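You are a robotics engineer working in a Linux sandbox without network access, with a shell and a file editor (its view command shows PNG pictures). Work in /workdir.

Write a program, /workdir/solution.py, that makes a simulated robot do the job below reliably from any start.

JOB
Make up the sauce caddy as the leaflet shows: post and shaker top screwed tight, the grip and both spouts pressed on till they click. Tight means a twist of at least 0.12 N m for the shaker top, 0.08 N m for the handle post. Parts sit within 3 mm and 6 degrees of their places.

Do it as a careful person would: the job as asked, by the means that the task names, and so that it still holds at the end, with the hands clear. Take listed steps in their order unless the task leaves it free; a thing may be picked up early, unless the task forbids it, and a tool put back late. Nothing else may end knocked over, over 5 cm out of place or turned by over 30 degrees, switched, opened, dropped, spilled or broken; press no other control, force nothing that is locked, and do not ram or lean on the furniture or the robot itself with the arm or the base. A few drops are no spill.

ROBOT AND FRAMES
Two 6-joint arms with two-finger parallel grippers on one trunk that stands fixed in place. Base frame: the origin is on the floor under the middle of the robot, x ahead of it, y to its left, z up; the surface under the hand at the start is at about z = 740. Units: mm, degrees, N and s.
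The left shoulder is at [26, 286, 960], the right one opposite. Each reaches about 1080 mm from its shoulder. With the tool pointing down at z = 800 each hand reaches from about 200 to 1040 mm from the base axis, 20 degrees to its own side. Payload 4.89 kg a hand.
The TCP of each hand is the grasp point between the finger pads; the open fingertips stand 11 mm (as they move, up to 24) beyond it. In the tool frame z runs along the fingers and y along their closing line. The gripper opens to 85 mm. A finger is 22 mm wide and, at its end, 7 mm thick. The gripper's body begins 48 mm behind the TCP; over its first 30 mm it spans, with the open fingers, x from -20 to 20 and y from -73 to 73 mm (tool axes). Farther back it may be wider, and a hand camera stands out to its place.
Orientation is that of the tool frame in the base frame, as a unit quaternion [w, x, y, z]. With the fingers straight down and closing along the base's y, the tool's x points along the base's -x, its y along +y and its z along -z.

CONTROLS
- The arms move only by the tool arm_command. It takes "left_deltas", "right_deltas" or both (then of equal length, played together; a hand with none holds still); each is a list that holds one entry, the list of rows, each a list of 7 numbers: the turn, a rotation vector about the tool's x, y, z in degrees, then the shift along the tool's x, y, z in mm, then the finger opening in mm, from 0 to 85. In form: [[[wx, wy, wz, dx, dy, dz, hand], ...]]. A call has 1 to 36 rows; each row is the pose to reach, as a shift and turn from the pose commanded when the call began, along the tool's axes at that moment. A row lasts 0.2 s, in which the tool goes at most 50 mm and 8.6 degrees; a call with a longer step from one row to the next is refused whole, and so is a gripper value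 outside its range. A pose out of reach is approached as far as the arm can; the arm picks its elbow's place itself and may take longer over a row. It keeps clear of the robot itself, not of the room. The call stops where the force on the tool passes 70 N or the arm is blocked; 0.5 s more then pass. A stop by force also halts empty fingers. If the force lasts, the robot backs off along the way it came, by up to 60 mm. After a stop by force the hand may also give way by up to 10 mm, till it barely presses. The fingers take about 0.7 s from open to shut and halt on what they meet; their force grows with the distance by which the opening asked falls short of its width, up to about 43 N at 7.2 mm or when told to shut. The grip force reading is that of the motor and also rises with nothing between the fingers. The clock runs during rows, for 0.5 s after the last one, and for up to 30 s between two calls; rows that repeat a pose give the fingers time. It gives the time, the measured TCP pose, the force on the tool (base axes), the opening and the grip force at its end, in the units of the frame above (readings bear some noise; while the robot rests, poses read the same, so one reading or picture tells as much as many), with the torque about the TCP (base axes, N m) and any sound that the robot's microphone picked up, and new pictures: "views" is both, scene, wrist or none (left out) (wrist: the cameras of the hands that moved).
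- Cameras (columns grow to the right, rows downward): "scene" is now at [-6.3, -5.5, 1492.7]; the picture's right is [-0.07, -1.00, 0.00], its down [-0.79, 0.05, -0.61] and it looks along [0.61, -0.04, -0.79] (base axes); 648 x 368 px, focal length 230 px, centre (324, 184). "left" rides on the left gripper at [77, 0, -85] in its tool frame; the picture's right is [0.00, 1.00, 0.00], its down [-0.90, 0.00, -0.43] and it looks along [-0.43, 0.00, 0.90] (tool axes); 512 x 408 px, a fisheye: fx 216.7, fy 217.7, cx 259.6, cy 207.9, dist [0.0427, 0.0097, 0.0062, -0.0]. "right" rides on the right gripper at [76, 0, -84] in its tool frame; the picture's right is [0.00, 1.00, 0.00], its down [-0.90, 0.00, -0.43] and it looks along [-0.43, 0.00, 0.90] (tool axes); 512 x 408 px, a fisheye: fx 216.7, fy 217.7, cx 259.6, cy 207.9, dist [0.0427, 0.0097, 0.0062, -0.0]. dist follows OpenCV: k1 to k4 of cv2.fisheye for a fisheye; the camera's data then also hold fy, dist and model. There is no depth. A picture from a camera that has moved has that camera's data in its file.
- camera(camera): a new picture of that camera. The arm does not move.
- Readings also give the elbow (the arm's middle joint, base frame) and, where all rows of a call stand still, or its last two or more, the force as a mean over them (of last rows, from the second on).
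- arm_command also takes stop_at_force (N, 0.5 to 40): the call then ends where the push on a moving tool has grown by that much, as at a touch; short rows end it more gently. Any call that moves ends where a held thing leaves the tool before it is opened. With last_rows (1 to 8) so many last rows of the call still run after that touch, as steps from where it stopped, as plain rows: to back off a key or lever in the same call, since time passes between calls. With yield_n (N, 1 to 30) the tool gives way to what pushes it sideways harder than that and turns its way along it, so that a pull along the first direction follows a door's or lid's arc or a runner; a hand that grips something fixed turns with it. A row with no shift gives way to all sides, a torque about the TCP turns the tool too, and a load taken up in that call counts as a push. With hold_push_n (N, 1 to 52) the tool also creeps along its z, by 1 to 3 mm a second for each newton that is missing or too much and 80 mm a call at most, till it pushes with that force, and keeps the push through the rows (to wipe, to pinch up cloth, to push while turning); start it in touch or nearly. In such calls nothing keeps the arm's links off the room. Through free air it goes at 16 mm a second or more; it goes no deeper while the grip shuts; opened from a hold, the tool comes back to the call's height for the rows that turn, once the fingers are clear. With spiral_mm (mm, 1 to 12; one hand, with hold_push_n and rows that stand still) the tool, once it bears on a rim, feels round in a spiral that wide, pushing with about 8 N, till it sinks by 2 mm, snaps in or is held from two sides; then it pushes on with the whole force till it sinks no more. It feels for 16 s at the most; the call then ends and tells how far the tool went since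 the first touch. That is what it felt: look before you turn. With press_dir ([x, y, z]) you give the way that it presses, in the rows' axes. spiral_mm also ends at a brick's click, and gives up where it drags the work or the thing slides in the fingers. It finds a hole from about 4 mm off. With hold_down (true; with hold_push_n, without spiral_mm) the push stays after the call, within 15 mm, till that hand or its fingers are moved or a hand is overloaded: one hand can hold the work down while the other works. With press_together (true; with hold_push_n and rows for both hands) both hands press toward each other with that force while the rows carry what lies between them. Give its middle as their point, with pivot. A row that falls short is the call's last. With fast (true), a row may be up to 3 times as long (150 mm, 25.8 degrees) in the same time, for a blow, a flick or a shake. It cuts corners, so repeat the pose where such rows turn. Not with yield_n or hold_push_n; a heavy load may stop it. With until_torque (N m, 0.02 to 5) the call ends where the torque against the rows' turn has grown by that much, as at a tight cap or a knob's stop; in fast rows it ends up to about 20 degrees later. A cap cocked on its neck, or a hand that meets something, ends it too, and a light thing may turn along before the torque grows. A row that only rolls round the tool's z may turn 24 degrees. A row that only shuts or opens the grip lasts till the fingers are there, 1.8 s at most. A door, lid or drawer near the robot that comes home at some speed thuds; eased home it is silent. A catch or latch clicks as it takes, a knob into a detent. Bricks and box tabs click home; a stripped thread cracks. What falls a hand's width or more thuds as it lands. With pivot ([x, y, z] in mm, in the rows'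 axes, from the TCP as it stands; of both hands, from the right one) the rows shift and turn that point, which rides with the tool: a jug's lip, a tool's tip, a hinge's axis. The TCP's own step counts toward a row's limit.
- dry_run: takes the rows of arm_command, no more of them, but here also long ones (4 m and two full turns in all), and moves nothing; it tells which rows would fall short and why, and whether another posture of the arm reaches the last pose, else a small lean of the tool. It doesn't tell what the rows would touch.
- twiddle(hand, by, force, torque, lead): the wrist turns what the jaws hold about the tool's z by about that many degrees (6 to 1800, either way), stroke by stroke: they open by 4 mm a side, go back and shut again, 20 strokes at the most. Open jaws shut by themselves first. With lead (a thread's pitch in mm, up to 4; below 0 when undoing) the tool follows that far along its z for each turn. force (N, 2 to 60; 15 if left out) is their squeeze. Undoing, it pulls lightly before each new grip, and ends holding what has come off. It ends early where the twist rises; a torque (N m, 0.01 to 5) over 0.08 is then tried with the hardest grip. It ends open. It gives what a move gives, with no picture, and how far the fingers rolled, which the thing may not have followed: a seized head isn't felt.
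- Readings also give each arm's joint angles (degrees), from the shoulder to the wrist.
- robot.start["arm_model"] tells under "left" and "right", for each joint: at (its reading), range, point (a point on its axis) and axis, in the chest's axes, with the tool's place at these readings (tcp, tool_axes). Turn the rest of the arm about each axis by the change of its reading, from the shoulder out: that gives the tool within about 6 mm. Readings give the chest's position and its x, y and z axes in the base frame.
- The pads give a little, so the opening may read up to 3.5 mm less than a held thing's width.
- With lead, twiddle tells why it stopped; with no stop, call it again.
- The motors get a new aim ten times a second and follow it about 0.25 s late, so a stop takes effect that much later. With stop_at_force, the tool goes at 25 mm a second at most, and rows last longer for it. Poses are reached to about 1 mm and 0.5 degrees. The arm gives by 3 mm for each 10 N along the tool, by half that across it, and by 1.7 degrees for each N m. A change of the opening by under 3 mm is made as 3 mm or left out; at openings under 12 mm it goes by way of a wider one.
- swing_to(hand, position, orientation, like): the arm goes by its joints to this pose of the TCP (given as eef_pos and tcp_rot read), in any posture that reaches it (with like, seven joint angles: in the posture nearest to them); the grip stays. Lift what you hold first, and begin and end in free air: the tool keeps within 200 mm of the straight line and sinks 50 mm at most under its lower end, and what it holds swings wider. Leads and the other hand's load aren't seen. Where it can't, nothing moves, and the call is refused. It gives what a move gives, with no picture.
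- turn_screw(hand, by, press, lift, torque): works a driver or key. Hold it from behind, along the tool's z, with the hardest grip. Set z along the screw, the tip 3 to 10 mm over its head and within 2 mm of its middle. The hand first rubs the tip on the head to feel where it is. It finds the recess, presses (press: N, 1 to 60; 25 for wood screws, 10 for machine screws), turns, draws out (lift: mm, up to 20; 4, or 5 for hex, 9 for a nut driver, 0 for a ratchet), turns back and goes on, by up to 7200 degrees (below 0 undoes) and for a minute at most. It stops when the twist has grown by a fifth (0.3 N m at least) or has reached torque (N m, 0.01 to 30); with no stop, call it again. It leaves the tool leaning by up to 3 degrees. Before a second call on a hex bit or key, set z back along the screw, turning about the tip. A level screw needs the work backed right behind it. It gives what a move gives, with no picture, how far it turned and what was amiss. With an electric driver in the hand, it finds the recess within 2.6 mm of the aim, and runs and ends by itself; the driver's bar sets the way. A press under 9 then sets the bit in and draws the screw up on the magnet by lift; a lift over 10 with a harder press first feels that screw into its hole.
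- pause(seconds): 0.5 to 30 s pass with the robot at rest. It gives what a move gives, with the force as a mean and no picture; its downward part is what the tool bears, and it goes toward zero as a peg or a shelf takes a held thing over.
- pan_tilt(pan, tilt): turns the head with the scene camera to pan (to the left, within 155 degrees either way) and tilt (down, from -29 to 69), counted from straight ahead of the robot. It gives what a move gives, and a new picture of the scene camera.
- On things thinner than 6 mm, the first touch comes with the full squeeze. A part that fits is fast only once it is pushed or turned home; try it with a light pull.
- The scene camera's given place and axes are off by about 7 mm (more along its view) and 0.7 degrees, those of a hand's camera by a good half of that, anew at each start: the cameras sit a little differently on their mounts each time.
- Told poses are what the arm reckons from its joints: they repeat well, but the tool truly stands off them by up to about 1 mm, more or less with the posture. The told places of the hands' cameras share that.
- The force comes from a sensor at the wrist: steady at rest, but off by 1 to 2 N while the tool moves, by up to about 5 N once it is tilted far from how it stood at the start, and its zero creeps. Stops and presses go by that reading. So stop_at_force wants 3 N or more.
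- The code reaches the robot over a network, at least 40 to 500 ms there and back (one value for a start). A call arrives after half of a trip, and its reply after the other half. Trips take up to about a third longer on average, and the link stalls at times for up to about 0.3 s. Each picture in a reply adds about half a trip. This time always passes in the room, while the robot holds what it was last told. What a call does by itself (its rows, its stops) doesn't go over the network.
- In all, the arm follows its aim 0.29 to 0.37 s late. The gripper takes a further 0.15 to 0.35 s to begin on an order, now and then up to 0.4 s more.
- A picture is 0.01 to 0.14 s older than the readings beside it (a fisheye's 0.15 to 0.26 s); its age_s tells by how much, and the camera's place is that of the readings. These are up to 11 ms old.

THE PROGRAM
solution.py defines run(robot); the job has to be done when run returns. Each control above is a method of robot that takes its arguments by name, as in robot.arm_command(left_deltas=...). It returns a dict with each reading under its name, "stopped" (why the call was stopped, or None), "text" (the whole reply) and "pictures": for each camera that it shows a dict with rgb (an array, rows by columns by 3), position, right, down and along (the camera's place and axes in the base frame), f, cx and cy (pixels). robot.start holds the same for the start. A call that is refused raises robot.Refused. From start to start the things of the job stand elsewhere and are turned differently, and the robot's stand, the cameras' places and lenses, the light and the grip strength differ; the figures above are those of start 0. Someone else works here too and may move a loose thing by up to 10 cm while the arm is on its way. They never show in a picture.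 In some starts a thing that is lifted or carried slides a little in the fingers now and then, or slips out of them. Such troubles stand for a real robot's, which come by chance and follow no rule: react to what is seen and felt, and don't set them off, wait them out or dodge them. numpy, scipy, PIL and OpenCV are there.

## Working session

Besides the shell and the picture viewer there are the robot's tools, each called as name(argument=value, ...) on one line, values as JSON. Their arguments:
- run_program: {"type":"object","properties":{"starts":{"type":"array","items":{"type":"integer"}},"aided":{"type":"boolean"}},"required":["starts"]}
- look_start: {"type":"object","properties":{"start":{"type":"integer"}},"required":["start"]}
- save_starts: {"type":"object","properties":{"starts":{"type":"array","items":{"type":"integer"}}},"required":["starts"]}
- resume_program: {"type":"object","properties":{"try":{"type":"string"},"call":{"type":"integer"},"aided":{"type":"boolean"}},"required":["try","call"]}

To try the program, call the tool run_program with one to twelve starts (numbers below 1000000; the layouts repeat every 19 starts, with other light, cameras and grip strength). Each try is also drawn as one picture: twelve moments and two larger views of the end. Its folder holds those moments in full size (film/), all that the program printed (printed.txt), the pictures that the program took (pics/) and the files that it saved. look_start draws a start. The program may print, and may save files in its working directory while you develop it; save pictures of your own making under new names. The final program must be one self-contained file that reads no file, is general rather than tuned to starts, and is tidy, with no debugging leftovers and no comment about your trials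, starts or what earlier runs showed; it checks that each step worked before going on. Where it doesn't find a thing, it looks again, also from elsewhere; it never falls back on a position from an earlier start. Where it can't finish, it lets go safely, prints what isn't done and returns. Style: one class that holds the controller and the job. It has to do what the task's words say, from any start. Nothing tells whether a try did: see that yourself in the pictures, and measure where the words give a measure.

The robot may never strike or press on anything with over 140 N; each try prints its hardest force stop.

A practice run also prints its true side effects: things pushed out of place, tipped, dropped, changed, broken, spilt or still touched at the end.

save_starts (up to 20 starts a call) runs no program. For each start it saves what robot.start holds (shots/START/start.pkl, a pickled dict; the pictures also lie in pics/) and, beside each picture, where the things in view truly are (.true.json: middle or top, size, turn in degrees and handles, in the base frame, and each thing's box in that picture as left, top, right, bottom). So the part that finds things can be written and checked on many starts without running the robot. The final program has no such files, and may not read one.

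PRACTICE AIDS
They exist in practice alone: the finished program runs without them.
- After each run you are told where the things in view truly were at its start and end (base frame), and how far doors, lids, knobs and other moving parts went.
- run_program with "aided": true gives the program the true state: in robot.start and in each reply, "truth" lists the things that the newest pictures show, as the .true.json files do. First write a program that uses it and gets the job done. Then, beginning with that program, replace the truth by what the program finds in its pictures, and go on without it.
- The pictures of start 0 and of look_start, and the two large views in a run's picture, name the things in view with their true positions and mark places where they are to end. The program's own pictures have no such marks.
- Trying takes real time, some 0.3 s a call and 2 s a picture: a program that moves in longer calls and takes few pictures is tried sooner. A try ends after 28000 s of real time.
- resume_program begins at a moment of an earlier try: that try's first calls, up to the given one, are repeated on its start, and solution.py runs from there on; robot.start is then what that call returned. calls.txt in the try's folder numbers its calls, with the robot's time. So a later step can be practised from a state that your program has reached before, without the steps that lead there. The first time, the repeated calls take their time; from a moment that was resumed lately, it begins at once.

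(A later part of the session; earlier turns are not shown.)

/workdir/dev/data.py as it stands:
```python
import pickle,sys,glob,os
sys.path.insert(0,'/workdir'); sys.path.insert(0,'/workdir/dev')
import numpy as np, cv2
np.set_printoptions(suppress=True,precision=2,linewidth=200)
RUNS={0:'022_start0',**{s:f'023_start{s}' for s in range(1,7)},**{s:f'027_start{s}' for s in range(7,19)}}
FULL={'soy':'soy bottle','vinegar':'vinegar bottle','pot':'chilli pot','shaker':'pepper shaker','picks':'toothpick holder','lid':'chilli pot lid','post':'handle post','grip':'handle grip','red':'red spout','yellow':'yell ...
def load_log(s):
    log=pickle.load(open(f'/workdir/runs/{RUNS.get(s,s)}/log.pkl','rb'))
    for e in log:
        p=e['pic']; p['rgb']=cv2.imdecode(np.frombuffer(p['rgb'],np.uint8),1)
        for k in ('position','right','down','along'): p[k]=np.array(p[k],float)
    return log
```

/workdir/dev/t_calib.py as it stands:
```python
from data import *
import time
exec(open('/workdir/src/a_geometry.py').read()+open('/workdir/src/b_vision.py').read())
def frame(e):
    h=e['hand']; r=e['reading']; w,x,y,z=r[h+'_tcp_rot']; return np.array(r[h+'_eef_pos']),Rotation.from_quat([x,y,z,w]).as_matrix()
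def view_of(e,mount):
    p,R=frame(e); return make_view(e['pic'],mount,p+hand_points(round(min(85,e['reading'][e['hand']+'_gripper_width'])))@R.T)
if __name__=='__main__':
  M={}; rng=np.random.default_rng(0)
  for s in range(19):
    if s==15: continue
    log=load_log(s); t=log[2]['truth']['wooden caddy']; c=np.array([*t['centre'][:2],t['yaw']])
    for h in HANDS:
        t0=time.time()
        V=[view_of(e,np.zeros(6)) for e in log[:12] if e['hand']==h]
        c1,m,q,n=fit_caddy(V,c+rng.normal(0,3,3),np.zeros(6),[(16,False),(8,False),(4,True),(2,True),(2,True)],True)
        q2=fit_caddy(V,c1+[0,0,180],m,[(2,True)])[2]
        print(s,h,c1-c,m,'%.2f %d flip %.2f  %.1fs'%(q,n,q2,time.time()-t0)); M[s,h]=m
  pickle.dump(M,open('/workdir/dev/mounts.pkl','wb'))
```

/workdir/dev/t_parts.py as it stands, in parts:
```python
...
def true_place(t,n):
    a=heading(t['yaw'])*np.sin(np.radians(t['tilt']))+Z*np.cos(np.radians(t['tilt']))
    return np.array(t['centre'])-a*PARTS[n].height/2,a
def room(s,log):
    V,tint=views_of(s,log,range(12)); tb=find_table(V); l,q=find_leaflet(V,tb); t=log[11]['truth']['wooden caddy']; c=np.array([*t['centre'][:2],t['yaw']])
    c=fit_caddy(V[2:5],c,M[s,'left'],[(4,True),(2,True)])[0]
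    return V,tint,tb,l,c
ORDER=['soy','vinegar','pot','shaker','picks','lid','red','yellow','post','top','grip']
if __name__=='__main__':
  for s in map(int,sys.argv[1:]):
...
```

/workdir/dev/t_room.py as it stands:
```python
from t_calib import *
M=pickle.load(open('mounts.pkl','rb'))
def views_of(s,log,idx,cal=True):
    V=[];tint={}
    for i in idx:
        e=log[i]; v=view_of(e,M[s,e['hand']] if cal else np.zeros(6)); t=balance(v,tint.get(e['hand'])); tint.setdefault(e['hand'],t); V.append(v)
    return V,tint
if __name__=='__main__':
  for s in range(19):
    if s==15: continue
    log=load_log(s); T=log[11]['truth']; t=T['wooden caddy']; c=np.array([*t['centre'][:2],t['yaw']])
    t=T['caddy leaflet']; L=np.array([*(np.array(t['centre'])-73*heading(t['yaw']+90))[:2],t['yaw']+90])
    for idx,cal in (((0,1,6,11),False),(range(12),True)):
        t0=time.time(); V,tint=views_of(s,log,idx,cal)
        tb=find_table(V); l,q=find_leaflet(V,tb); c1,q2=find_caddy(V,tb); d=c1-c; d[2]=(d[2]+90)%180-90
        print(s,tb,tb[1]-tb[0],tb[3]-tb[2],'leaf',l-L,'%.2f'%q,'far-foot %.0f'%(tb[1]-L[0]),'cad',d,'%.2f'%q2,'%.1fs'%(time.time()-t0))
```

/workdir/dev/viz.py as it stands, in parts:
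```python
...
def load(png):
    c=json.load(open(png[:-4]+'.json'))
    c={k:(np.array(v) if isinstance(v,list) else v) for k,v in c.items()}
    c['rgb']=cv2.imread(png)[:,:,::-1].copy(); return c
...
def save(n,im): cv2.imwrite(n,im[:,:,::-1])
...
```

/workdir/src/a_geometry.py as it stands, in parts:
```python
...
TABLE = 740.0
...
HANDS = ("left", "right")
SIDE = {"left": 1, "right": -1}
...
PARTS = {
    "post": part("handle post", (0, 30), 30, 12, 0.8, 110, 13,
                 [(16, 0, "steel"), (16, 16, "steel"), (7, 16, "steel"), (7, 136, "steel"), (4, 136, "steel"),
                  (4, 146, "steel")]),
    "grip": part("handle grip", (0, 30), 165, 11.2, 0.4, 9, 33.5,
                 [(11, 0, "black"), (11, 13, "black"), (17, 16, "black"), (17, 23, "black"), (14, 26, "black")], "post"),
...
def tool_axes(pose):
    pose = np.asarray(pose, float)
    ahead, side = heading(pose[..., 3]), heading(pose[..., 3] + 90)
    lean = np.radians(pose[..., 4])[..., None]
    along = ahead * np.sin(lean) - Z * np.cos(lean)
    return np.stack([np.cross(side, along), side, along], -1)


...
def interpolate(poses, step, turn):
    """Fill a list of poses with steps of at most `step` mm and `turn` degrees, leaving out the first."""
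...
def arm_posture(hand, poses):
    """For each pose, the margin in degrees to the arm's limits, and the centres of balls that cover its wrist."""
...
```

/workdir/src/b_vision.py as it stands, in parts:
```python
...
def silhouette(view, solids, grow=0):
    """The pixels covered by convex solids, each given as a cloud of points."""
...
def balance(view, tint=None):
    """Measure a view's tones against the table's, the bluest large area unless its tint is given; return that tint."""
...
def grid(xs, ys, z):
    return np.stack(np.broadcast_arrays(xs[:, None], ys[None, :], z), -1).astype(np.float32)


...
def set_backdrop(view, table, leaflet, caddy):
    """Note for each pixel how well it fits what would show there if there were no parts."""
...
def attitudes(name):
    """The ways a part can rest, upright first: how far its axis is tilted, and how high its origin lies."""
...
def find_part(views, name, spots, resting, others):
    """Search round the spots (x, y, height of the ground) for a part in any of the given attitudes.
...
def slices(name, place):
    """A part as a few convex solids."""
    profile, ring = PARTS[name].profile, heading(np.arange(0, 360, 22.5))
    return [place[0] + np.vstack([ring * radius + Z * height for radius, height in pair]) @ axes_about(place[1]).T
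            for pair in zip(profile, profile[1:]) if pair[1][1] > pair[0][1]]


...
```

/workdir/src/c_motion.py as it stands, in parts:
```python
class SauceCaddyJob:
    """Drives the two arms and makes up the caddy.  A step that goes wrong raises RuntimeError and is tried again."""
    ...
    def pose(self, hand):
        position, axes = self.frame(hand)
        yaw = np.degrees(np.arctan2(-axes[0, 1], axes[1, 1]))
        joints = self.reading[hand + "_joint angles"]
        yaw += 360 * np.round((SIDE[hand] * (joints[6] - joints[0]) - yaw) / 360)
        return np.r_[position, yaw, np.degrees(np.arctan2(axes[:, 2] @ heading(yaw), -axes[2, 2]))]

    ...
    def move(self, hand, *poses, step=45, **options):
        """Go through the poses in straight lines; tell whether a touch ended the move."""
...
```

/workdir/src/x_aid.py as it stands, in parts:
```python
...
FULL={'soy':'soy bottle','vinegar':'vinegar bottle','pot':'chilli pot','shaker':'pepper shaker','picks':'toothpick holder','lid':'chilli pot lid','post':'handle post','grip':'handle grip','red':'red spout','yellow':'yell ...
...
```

View /tmp/a.png

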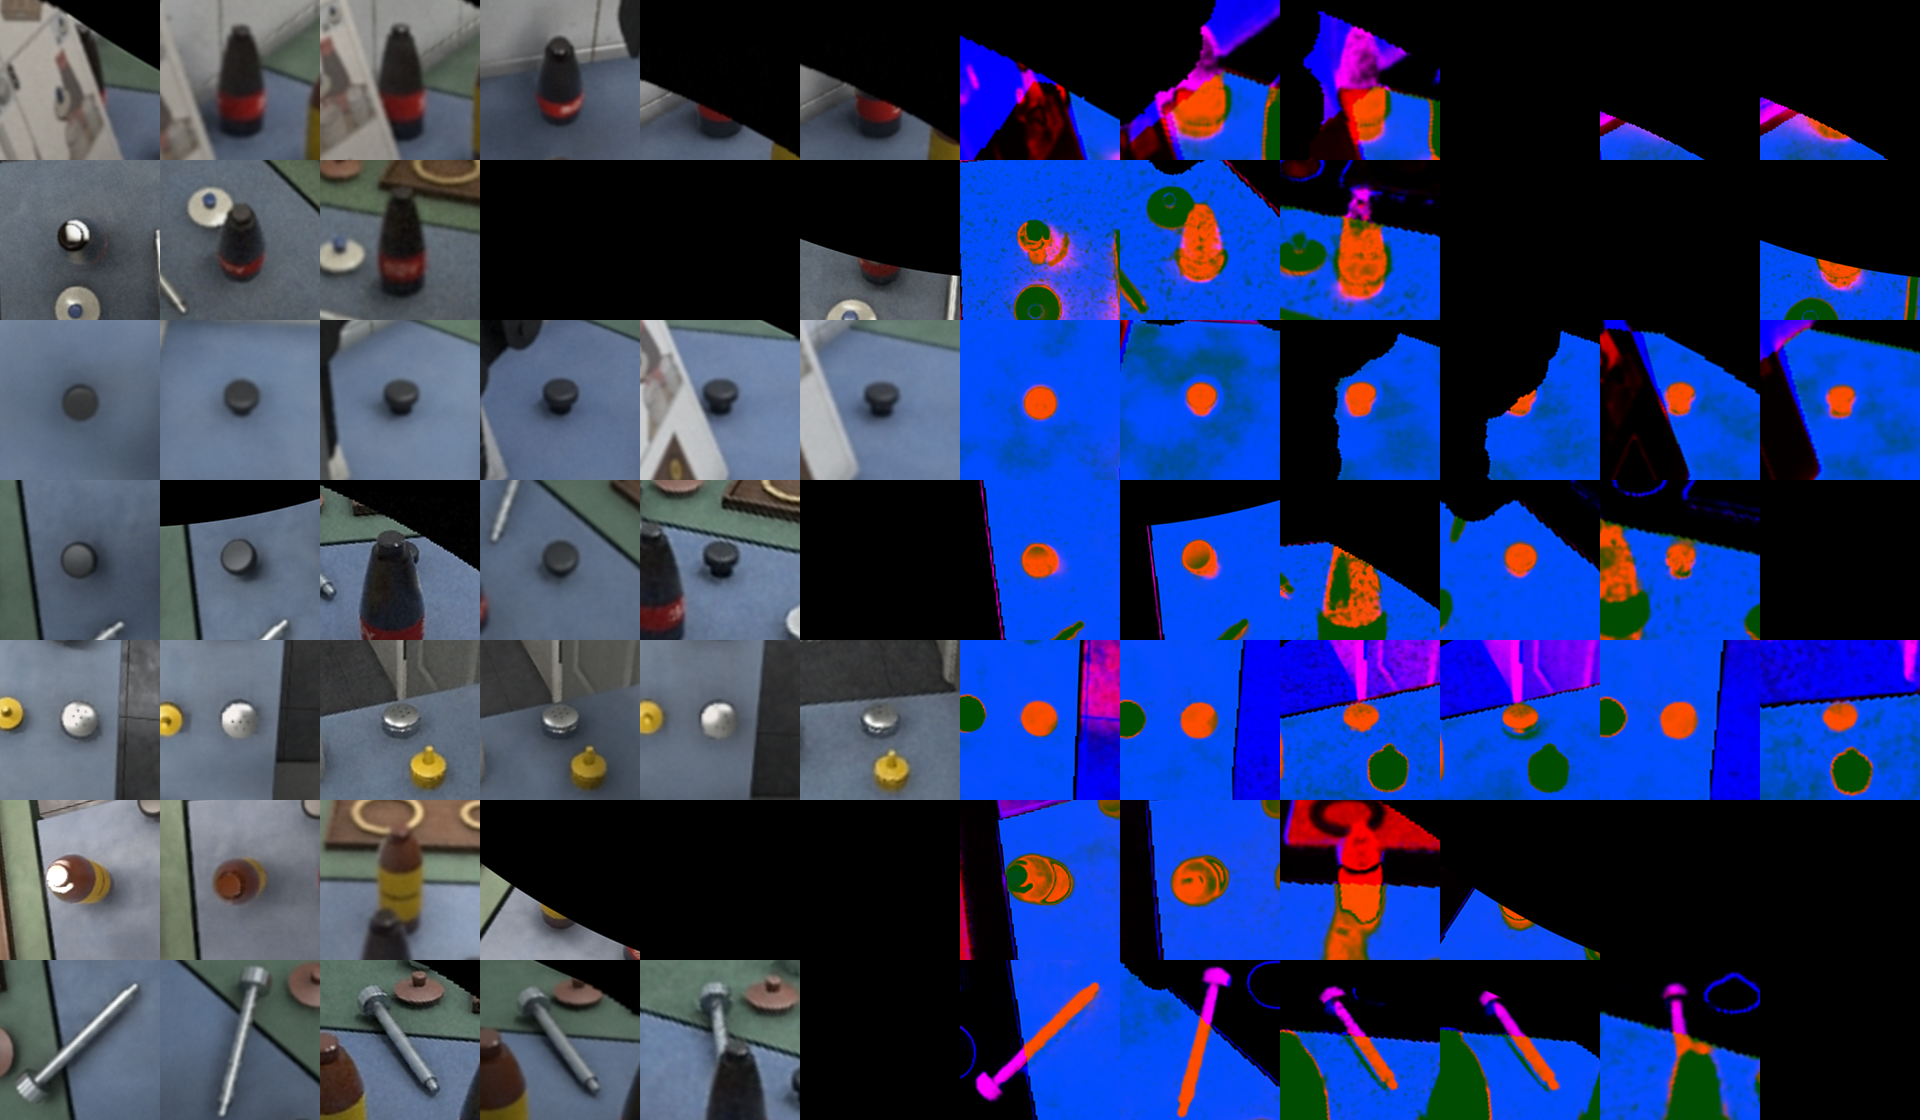

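```bash
cd /workdir/dev && cat > t_conf.py <<'E'
from t_parts import *
for s in map(int,sys.argv[1:]):
    log=load_log(s); V,tint,tb,l,c=room(s,log); del V; out={'confirm':[],'verify':[]}
    for i,e in enumerate(log):
        tag=e['tag'].split()
        if tag[0] not in out: continue
        n=tag[1]; T=e['truth']; t=T['wooden caddy']; c=np.array([*t['centre'][:2],t['yaw']])
        v=view_of(e,M[s,e['hand']]); balance(v,tint[e['hand']]); set_backdrop(v,tb,l,c)
        P={k:true_place(T[FULL[k]],k) for k in PARTS}; p=P.pop(n); P.pop(PARTS[n].host,0)
        if p[1][2]<.9: P.pop('post',0); A=attitudes(n)[1:3]; g=TABLE
        else: A=attitudes(n)[:1]; g=p[0][2]
        if n!='post' and T['handle post']['tilt']>45: P.pop('post',0)
        mid=p[0]+p[1]*PARTS[n].height/2
        spots=grid(mid[0]+np.arange(-13,13,6),mid[1]+np.arange(-10,15,6),g).reshape(-1,3)
        f=find_part([v],n,spots,A,P); d=f.place[0]+f.place[1]*PARTS[n].height/2-mid
        out[tag[0]].append('%s %.1f %.2f'%(n[:3],np.linalg.norm(d[:2]),f.share)+('[%d]'%i if f.share<.4 or np.linalg.norm(d[:2])>3.5 else ''))
    for k in out: print(s,k[0],' | '.join(out[k]))
E
(python3 t_conf.py 0 1 2 3 4 5 6 7 8  > /tmp/p1.txt &  python3 t_conf.py 9 10 11 12 13 14 16 17 18 > /tmp/p2.txt; wait); cat /tmp/p1.txt /tmp/p2.txt
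```

```text
0 c pos 1.0 0.88 | pos 1.0 0.67 | gri 0.7 0.85 | soy 16.4 0.00[20] | vin 16.4 0.00[23] | red 2.4 0.85 | yel 0.4 0.88 | pot 1.3 0.84 | sha 0.4 0.91 | pic 16.4 0.00[38] | top 16.4 0.00[41] | lid 1.4 0.77
0 v pos 2.0 0.60 | gri 0.6 0.79 | soy 16.4 0.00[22] | vin 16.4 0.00[25] | red 1.1 0.79 | yel 1.1 0.81 | pot 2.7 0.49 | sha 7.6 0.20[37] | pic 16.4 0.00[40] | top 16.4 0.00[43] | lid 2.5 0.79
1 c pos 1.3 0.88 | pos 1.3 0.61 | gri 1.8 0.85 | soy 0.7 0.60 | vin 1.3 0.75 | red 2.1 1.10 | yel 1.3 0.86 | pot 2.0 0.76 | pot 2.8 0.73 | sha 2.8 0.92 | pic 2.8 0.80 | top 5.8 0.90[48] | lid 1.0 0.78
1 v pos 0.4 0.56 | gri 33.5 0.54[19] | soy 8.8 0.22[22] | vin 1.6 0.62 | red 0.4 0.74 | yel 1.1 0.81 | pot 2.8 0.45 | sha 17.0 0.34[44] | pic 7.4 0.71[47] | top 4.3 0.65[50] | lid 1.0 0.77
2 c pos 18.9 0.40[12] | pos 0.4 0.59 | gri 1.3 0.81 | soy 1.1 0.61 | vin 0.7 0.73 | red 2.1 0.84 | yel 0.6 0.90 | pot 16.0 0.55[32] | pot 1.6 0.77 | sha 1.6 0.88 | pic 1.0 0.81 | top 1.6 0.84 | lid 2.2 0.80
2 v pos 1.4 0.60 | gri 16.0 0.64[19] | soy 3.5 -0.22[22] | vin 1.3 0.59 | red 1.8 0.51 | yel 2.2 0.82 | pot 2.2 0.37[41] | sha 12.4 0.16[44] | pic 5.4 0.69[47] | top 3.5 0.57[50] | lid 1.8 0.83
3 c pos 1.0 0.88 | pos 1.1 0.64 | gri 1.0 0.77
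3 v pos 1.0 0.60
4 c pos 1.3 0.83 | pos 2.0 0.67 | gri 1.6 0.85
4 v pos 1.3 0.65
5 c pos 48.3 0.73[12] | pos 0.6 0.61 | gri 1.1 0.85 | soy 0.4 0.54 | vin 0.6 0.75 | red 11.5 0.78[26] | red 2.0 0.85 | yel 1.3 0.89 | pot 1.3 0.78 | sha 0.6 0.87 | pic 0.7 0.87 | top 2.1 0.91 | lid 0.6 0.80
5 v pos 1.1 0.64 | gri 1.3 0.84 | soy 2.4 -0.07[22] | vin 0.7 0.57 | red 2.5 0.63 | yel 0.7 0.74 | pot 1.3 0.44 | sha 2.8 0.14[44] | pic 3.5 0.71[47] | top 2.8 0.64 | lid 4.5 0.74[53]
6 c pos 1.6 0.82 | pos 1.3 0.71 | gri 0.6 0.83 | soy 1.3 0.58 | vin 1.3 0.73 | red 1.3 0.84 | red 0.6 0.84 | red 0.7 0.80 | red 0.6 0.81
6 v pos 1.3 0.80 | gri 1.3 0.85 | soy 2.1 0.55 | vin 2.4 0.62
7 c pos 3.3 0.91 | pos 2.7 0.90 | pos 3.1 0.87 | pos 3.5 0.90
7 v 
8 c pos 4.0 0.88[12] | pos 4.0 0.89[19] | pos 2.7 0.88 | pos 3.2 0.88
8 v 
9 c pos 4.5 0.88[12] | pos 0.7 0.61 | gri 0.7 0.88 | soy 1.3 0.54 | vin 1.3 0.71 | red 2.0 0.85 | yel 1.3 0.84 | pot 2.0 0.75 | sha 1.3 0.90 | pic 2.1 0.84 | top 2.2 0.89 | lid 1.1 0.78
9 v pos 0.4 0.62 | gri 7.1 0.00[19] | soy 9.6 0.28[22] | vin 2.0 0.56 | red 0.7 0.69 | yel 4.9 0.52[31] | pot 2.2 0.40 | sha 25.7 0.46[37] | pic 8.1 0.81[40] | top 4.3 0.56[43] | lid 4.0 0.71[46]
10 c pos 1.1 0.93 | pos 1.1 0.55 | pos 1.0 0.61 | gri 1.1 0.89 | soy 0.4 0.64 | soy 1.4 0.52 | soy 1.0 0.52 | soy 1.1 0.49
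10 v pos 1.8 0.71 | gri 0.7 0.80
11 c pos 3.1 0.84 | pos 2.5 0.85 | pos 3.4 0.83 | pos 3.1 0.83
11 v 
12 c pos 2.2 0.69 | pos 2.0 0.69 | gri 0.7 0.82 | soy 1.0 0.60 | vin 1.1 0.75 | red 1.4 0.83 | yel 0.4 0.91 | pot 1.0 0.77 | sha 1.4 0.90 | pic 2.0 0.82 | top 0.6 0.85 | lid 1.4 0.82
12 v pos 2.0 0.59 | gri 0.6 0.68 | soy 0.6 0.22[22] | vin 1.3 0.58 | red 3.3 0.69 | yel 1.4 0.76 | pot 5.6 0.53[34] | sha 25.0 0.29[37] | pic 8.4 0.78[40] | top 4.4 0.55[43] | lid 3.4 0.77
13 c pos 1.0 0.91 | pos 1.1 0.70 | gri 0.7 0.87 | soy 0.4 0.56 | vin 0.6 0.74 | red 1.1 0.84 | yel 2.0 0.93 | pot 0.7 0.84 | sha 0.7 0.94 | pic 2.1 0.80 | top 1.3 0.94 | lid 0.4 0.78
13 v pos 0.4 0.65 | gri 1.8 0.75 | soy 2.4 -0.06[22] | vin 1.3 0.61 | red 2.7 0.59 | yel 1.0 0.80 | pot 1.6 0.48 | sha 5.9 0.27[37] | pic 5.2 0.72[40] | top 3.5 0.61 | lid 4.2 0.75[46]
14 c pos 1.1 0.86 | pos 0.6 0.61 | gri 2.4 0.80 | soy 1.3 0.58 | vin 0.7 0.94 | red 2.8 0.85 | yel 2.0 0.91 | pot 2.1 0.79 | sha 1.3 0.88 | pic 2.0 0.80 | top 2.9 0.93 | lid 51.8 0.81[44] | lid 1.3 0.83
14 v pos 1.4 0.65 | gri 23.8 0.74[19] | soy 2.0 -0.06[22] | vin 1.8 0.62 | red 1.0 0.77 | yel 1.3 0.76 | pot 2.2 0.45 | sha 1.3 0.20[37] | pic 6.4 0.74[40] | top 3.4 0.57 | lid 4.8 0.68[53]
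16 c pos 1.0 0.69 | pos 1.8 0.71 | pos 3.8 0.67[26] | pos 1.0 0.71
16 v 
17 c pos 2.0 0.74 | pos 15.8 0.75[19] | pos 17.8 0.78[26] | pos 4.7 0.73[33]
17 v 
18 c pos 5.0 0.78[12] | pos 1.3 0.60 | gri 1.3 0.87 | soy 1.3 0.49 | vin 2.0 0.75 | red 2.8 0.84 | yel 1.8 0.91 | yel 2.0 0.91 | pot 2.1 0.81 | sha 0.7 0.84 | pic 2.1 0.83 | top 5.0 0.86[48] | lid 1.3 0.82
18 v pos 1.3 0.68 | gri 1.8 0.82 | soy 2.2 0.26[22] | vin 2.4 0.58 | red 1.0 0.58 | yel 1.8 0.93 | pot 2.2 0.45 | sha 7.1 0.20[44] | pic 6.8 0.67[47] | top 1.0 0.53 | lid 1.1 0.73
```

```bash
cd /workdir/dev && cat > t_ov.py <<'E'
from t_parts import *
import viz
ims=[]
def outline(im,v,n,p,col):
    m=silhouette(v,slices(n,p)).astype(np.uint8); cv2.drawContours(im,cv2.findContours(m,0,1)[0],-1,col,1)
if __name__=='__main__':
  for a in sys.argv[1:]:
    s,i=map(int,a.split(':')); log=load_log(s); e=log[i]; n=e['tag'].split()[1]
    v=view_of(e,M[s,e['hand']]); im=e['pic']['rgb'].copy(); im[~v.clear]=im[~v.clear]//2+np.uint8([0,0,30])
    outline(im,v,n,true_place(e['truth'][FULL[n]],n),(255,255,0)); cv2.putText(im,a+' '+e['tag'],(5,15),0,.5,(255,255,0),1); ims.append(im)
  viz.save('/tmp/a.png',viz.grid(ims,4))
E
python3 t_ov.py 0:20 1:48 2:12 2:32 5:12 14:44 18:48 9:12 1:19 2:22 9:37 12:40
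```

```text
(no output)
```

View /tmp/a.png

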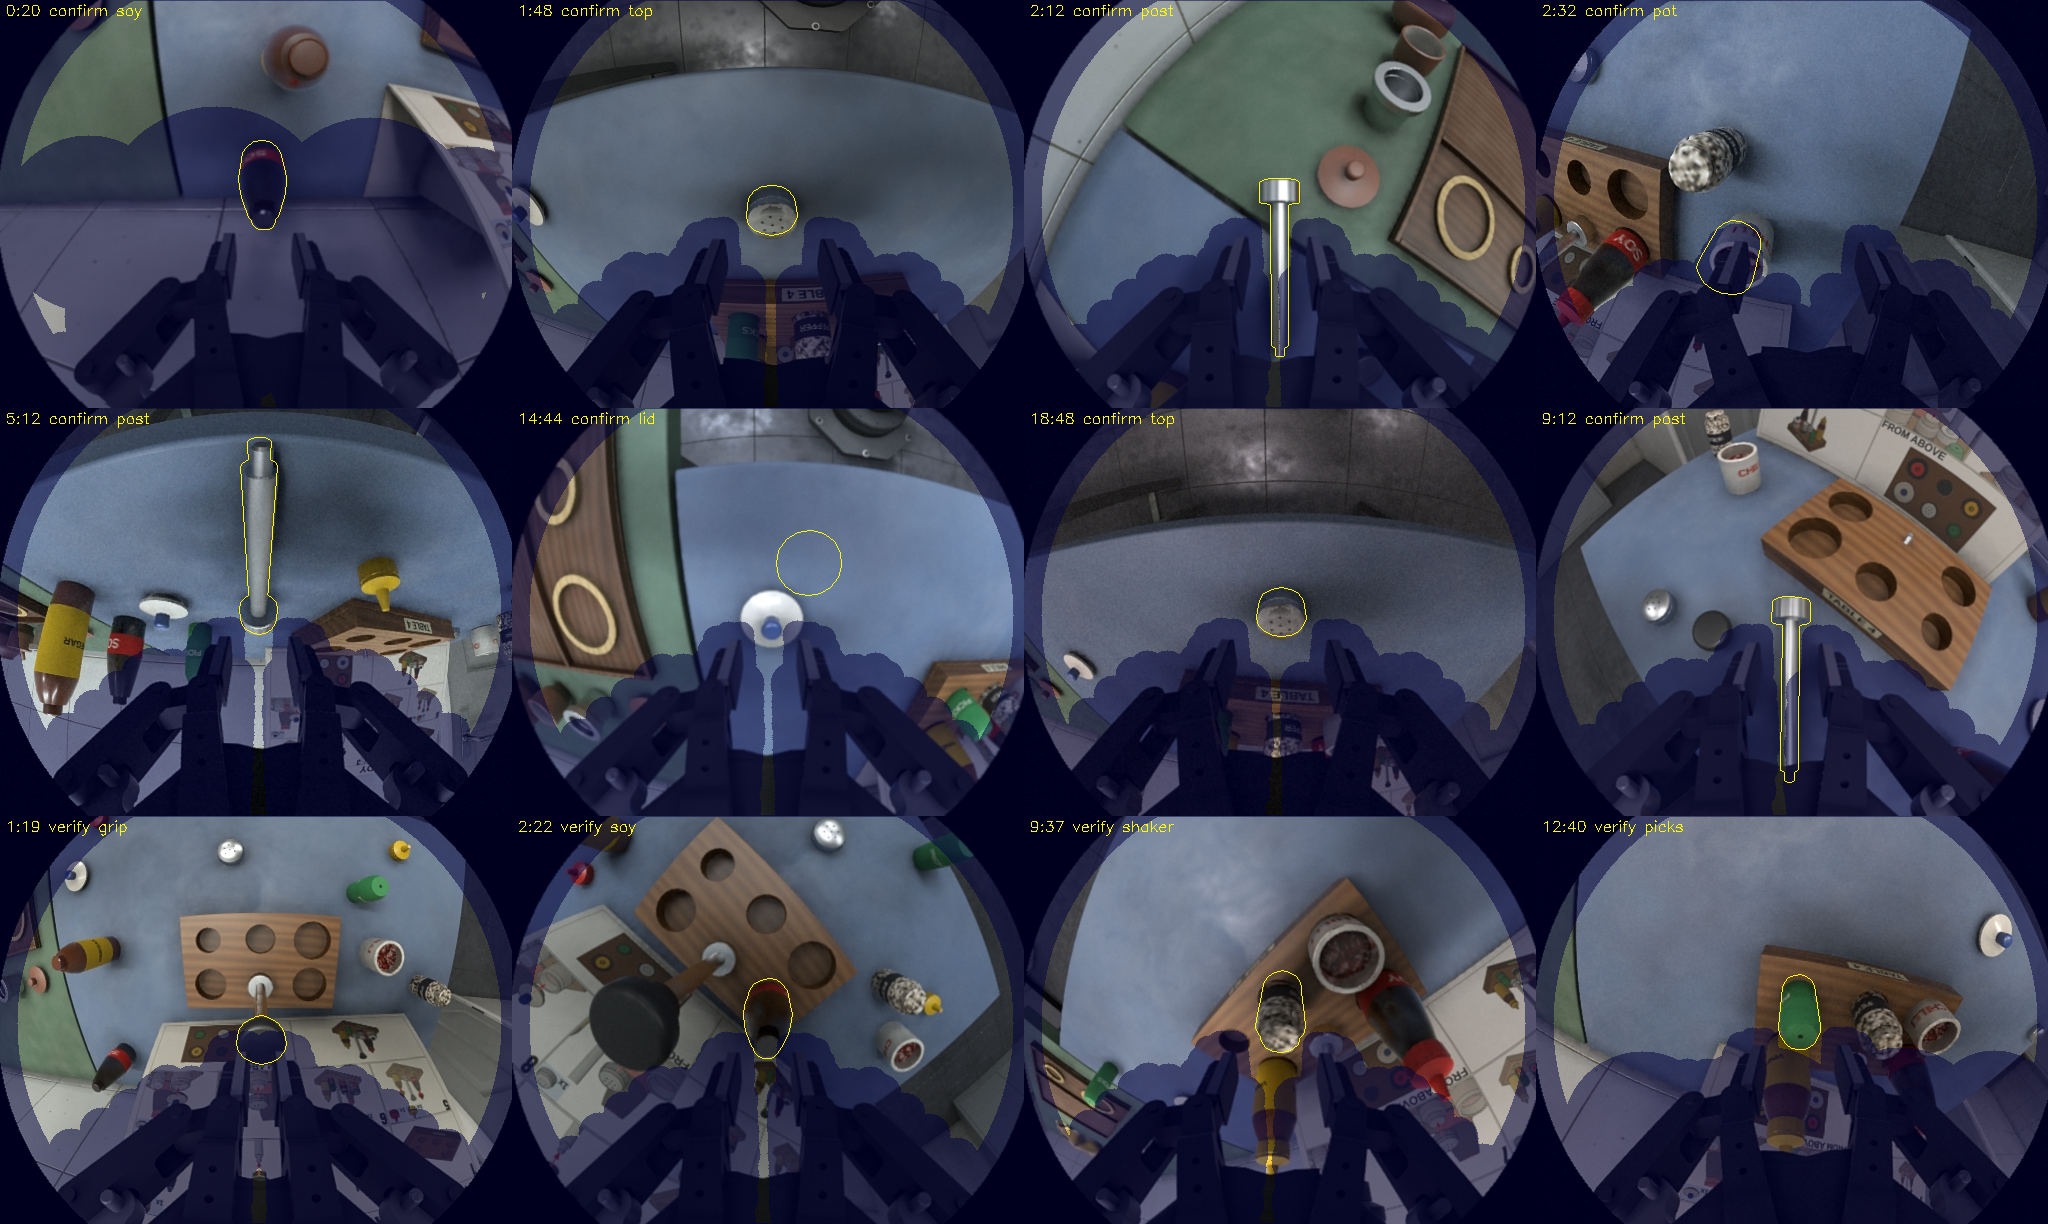

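```bash
cd /workdir/dev && python3 - <<'E'
from t_parts import *
log=load_log(0)
for i in (14,17,20,23):
    e=log[i]; p,R=frame(e); print(e['tag'],e['hand'],(e['pic']['position']-p)@R, e['reading'][e['hand']+'_gripper_width'],M[0,e['hand']])
E
grep -n "dry_run" *.py | head; grep -rh -m2 -i "short" ../runs/0*/printed.txt | head -8 | cut -c1-600; cat base.py | head -40
```

```text
confirm post left [ 76.9   -0.76 -85.9 ] 30.8 [-1.37 -0.79  4.64  0.17  0.02 -0.4 ]
confirm grip left [ 76.93  -0.72 -85.76] 51.6 [-1.37 -0.79  4.64  0.17  0.02 -0.4 ]
confirm soy right [ 75.71  -0.04 -84.28] 36.4 [ -2.8   -0.41 -10.65   0.07   0.12   0.18]
confirm vinegar right [ 76.37  -0.22 -84.35] 36.0 [ -2.8   -0.41 -10.65   0.07   0.12   0.18]
e4.py:43:    rep=robot.dry_run(right_deltas=[[[0,0,0,0,0,-100,30],[0,0,0,-600,0,-100,30],[0,40,0,100,0,-100,30]]]); print(rep,time.time()-t)
e4.py:44:    rep=robot.dry_run(right_deltas=[[[0,0,0,0,0,-100,30],[0,0,90,0,0,-100,30]]]); print(rep)
 t 62.1 right [425.8, -291.7, 899.6] F [0.8, -0.4, 1.1] T [0.08, 0.2, 0.02] w 85.2 ff 0.0 q [-1.6, -4.5, 0.0, 159.1, 192.3, 89.0, -1.2] stop None {'right hand out of reach, approached as far as the arm can': "row 1 (row 1: the arm would meet the robot's body; short by 30.0 mm and 2.0 degrees)", "right joints allow a turn about the tool's z of": [170.0, -170.0], 'tag': ('right', [np.float64(457.0), np.float64(-292.0), np.float64(754.0)], 0, 45, 150)}
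 t 70.9 right [376.0, -204.4, 784.7] F [1.8, -0.8, 1.3] T [0.1, 0.33, 0.07] w 85.2 ff 0.0 q [25.6, 48.4, 0.0, 157.0, 247.6, 108.4, 18.6] stop None {'right hand out of reach, approached as far as the arm can': "row 3 (row 3: the arm would meet the robot's body; short by 4.0 mm and 0.0 degrees)", "right joints allow a turn about the tool's z of": [150.0, -190.0], 'tag': ('right', [np.float64(408.0), np.float64(-205.0), np.float64(756.0)], 0, 45, 150)}
{'stopped': None, 'text': 'right hand would fall short: row 2, 3 (row 2: joint 3 at its end (1 is at the shoulder); short by 152.0 mm and 0.0 degrees; another posture of the arm reaches the last pose)', 'right hand would fall short': 'row 2, 3 (row 2: joint 3 at its end (1 is at the shoulder); short by 152.0 mm and 0.0 degrees; another posture of the arm reaches the last pose)', 'pictures': {}} 0.12434887886047363
import numpy as np, cv2, pickle
from scipy.spatial.transform import Rotation as Rot

def unit(v):
    v=np.asarray(v,float); return v/np.linalg.norm(v)
def quat2R(q): return Rot.from_quat([q[1],q[2],q[3],q[0]]).as_matrix()
def rotv(v): return Rot.from_rotvec(np.asarray(v,float),degrees=True).as_matrix()
DOWN=np.diag([-1.,1,-1])
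def down(yaw=0,pitch=0):
    return rotv([0,0,yaw])@rotv([0,-pitch,0])@DOWN

class Bot:
    def __init__(s,robot):
        s.r=robot; s.last=robot.start; s.open={h:85. for h in('left','right')}; s.n=0; s.log=[]
        s.truth={}
        s.take(robot.start)
        for h in s.open:
            if s.last[h+'_gripper_width']<80: s.open[h]=s.last[h+'_gripper_width']
    def take(s,rep):
        if 'left_eef_pos' in rep: s.last=rep
        t=rep.get('truth')
        if t:
            for x in (t['things'] if isinstance(t,dict) else t): s.truth[x['name']]=x
        if rep.get('pictures'):
            s.log.append({k:v for k,v in rep.items()})
        return rep
    def save(s):
        pickle.dump(s.log,open('log.pkl','wb'))
    def pose(s,h): return np.array(s.last[h+'_eef_pos'],float),quat2R(s.last[h+'_tcp_rot'])
    def rows(s,h,p,R,g,step=40,ang=7.5,n=None):
        p0,R0=s.pose(h)
        d=R0.T@(np.asarray(p,float)-p0); w=Rot.from_matrix(R0.T@R).as_rotvec(degrees=True)
        n=n or max(1,int(np.ceil(max(np.linalg.norm(d)/step,np.linalg.norm(w)/ang))))
        return [list(map(float,[*(w*k/n),*(d*k/n),g])) for k in range(1,n+1)]
    def cmd(s,h,rows,**kw):
        return s.take(s.r.arm_command(**{h+'_deltas':[rows]},**kw))
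    def move(s,h,p,R=None,g=None,step=40,hold=1,**kw):
        if R is None: R=s.pose(h)[1]
        if g is not None: s.open[h]=g
        rows=s.rows(h,p,R,s.open[h],step)
```

```bash
cd /workdir && cat > dev/e_self.py <<'E'

import pickle,time
def run(robot):
    j=SauceCaddyJob(robot); out=[]; rng=np.random.default_rng(1); t0=time.time()
    for h in HANDS: j.move(h,[500,170*SIDE[h],1060,0,0])
    for h in HANDS:
        o=HANDS[h=='left']
        j.move(o,[400,500*SIDE[o],1020,0,0]); j.move(h,[520,100*SIDE[h],1000,0,0])
        start=j.pose(h); p,R=j.frame(h); n=0
        while n<1300:
            lean=rng.choice([0,12,-12,24,-24,36,-36,48,-48,60,-60,75,-75,90])
            g=np.array([rng.uniform(290,600),rng.uniform(-460,460),rng.uniform(745,1040),rng.uniform(-175,175),lean])
            mid=np.r_[max(g[0],520),g[1],1000,g[3],0]
            path=interpolate([start,mid,np.r_[g[:2],max(g[2],900),g[3:]],g],120,25)
            if arm_posture(h,interpolate([start,*path],30,8))[0].min()<1: continue
            rows=np.c_[Rotation.from_matrix(R.T@tool_axes(path)).as_rotvec(degrees=True),(path[:,:3]-p)@R,np.full(len(path),40)]
            try: rep=robot.dry_run(**{h+'_deltas':[rows.tolist()]})
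            except robot.Refused as e: continue
            n+=1; out.append((h,path,rep['text']))
    pickle.dump(out,open('self.pkl','wb')); print(time.time()-t0)
E
cat src/a_geometry.py src/c_motion.py dev/e_self.py > solution.py
```

```text
(no output)
```

run_program(starts=[0])

```text
start 0: the program ran to its end; ended at 153 s after 2606 calls; force stops 0; side effects: none; picture: runs/028_start0/film.png
truly, at the start (base frame, mm): wooden caddy middle [530.0, -11.0, 761.0], turned -90.0 degrees; soy bottle middle [740.0, -281.0, 794.0], turned -55.0 degrees; vinegar bottle middle [633.0, -261.0, 799.0], turned 88.0 degrees; chilli pot middle [384.0, 34.0, 766.0], turned -115.0 degrees; pepper shaker middle [565.0, 235.0, 776.0], turned 20.0 degrees; toothpick holder middle [425.0, 200.0, 776.0], turned 49.0 degrees; chilli pot lid middle [457.0, -292.0, 754.0], turned -19.0 degrees; handle post middle [566.0, -269.0, 751.0], turned 98.0 degrees; handle grip middle [390.0, -135.0, 753.0], turned -117.0 degrees; red spout middle [408.0, -205.0, 756.0], turned 28.0 degrees; yellow spout middle [342.0, -40.0, 756.0], turned -79.0 degrees; shaker top middle [495.0, 226.0, 749.0], turned -170.0 degrees; caddy leaflet middle [712.0, 62.0, 883.0], turned -88.0 degrees; clay lid middle [545.0, -463.0, 754.0], turned -90.0 degrees; tea strainer middle [545.0, -550.0, 765.0], turned -90.0 degrees; clay cup middle [545.0, -636.0, 765.0], turned -90.0 degrees
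truly, at the end (base frame, mm): wooden caddy middle [530.0, -11.0, 761.0], turned -90.0 degrees; soy bottle middle [740.0, -281.0, 794.0], turned -55.0 degrees; vinegar bottle middle [633.0, -261.0, 799.0], turned 88.0 degrees; chilli pot middle [384.0, 34.0, 766.0], turned -115.0 degrees; pepper shaker middle [565.0, 235.0, 776.0], turned 20.0 degrees; toothpick holder middle [425.0, 200.0, 776.0], turned 49.0 degrees; chilli pot lid middle [457.0, -292.0, 754.0], turned -19.0 degrees; handle post middle [566.0, -269.0, 751.0], turned 98.0 degrees; handle grip middle [390.0, -135.0, 753.0], turned -117.0 degrees; red spout middle [408.0, -205.0, 756.0], turned 28.0 degrees; yellow spout middle [342.0, -40.0, 756.0], turned -79.0 degrees; shaker top middle [495.0, 226.0, 749.0], turned -170.0 degrees; caddy leaflet middle [712.0, 62.0, 883.0], turned -88.0 degrees; door lever middle [826.0, 511.0, 1021.0], turned to -0.0 degrees (shut 0.0, open 40.0); light switch rocker middle [786.0, 150.0, 1243.0], turned to 7.0 degrees (shut -7.0, open 7.0); clay lid middle [545.0, -463.0, 754.0], turned -90.0 degrees
truly, parts that move: door lever turns from 0 (shut) to 40 (open) degrees: -0 at the start, -0 to -0 on the way, -0 at the end; light switch rocker turns from -7 (shut) to 7 (open) degrees: 7 at the start, 7 to 7 on the way, 7 at the end
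258.8348813056946
```

```bash
cd /workdir/dev && cat > t_self.py <<'E'
from t_calib import *
import re,collections
D=pickle.load(open('../runs/028_start0/self.pkl','rb'))
print(collections.Counter(re.sub(r'[\d.]+','#',re.sub(r'row [\d, ]+\(','(',t))[:110] for _,_,t in D).most_common(12))
ok=[];bad=[]
for h,path,t in D:
    m=re.search(r'fall short: row (\d+)',t)
    k=int(m.group(1))-1 if m else len(path)
    for p in path[:k]: ok.append((SIDE[h],*p))
    if m: bad.append((SIDE[h],*path[k],'body' in t))
ok=np.array(ok); bad=np.array(bad); print(len(ok),len(bad),bad[:,6].sum())
pickle.dump((ok,bad),open('self2.pkl','wb'))
import viz
ims=[]
for sd,h in ((1,'left'),(-1,'right')):
  for k in (None,0,4):
    im=np.full((500,600,3),255,np.uint8)
    for X,col in ((ok,(0,160,0)),(bad[bad[:,6]==0],(0,0,255)),(bad[bad[:,6]==1],(255,0,0))):
        P=X[X[:,0]==sd][:,1:6]
        if not len(P): continue
        w=P[:,:3]-242*tool_axes(P)[:,:,2] if k is None else arm_posture(h,P)[1][:,k]
        for x,y,z in w: cv2.circle(im,(int(300-y*sd/2.4),int(x/1.6)),1 if col[1] else 2,col,-1)
    for x in (200,300,400): cv2.line(im,(0,int(x/1.6)),(600,int(x/1.6)),(0,0,0))
    cv2.line(im,(300,0),(300,500),(0,0,0)); ims.append(im)
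viz.save('/tmp/a.png',viz.grid(ims,3))
E
python3 t_self.py
```

```text
[('every row is in reach', 2508), ("left hand would fall short: (row #: the arm would meet the robot's body; short by # mm and # degrees; no clear", 24), ('left hand would fall short: (row #: the arm would meet the other arm; short by # mm and # degrees; no clear po', 19), ('right hand would fall short: (row #: the arm would meet the other arm; short by # mm and # degrees; no clear p', 17), ("right hand would fall short: (row #: the arm would meet the robot's body; short by # mm and # degrees; no clea", 17), ('right hand would fall short: (row #: joint # at its end (# is at the shoulder); short by # mm and # degrees; n', 5), ('left hand would fall short: (row #: joint # at its end (# is at the shoulder); short by # mm and # degrees; no', 4), ('left hand would fall short: (row #: joint # at its end (# is at the shoulder); short by # mm and # degrees; an', 2), ("left hand would fall short: (row #: the arm would meet the robot's body; short by # mm and # degrees; another ", 1), ('left hand would fall short: (row #: the arm would meet the other arm; short by # mm and # degrees; another pos', 1), ("right hand would fall short: (row #: the arm would meet the robot's body; short by # mm and # degrees; another", 1), ('right hand would fall short: (row #: joint # at its end (# is at the shoulder); short by # mm and # degrees; a', 1)]
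18107 92 43.0
```

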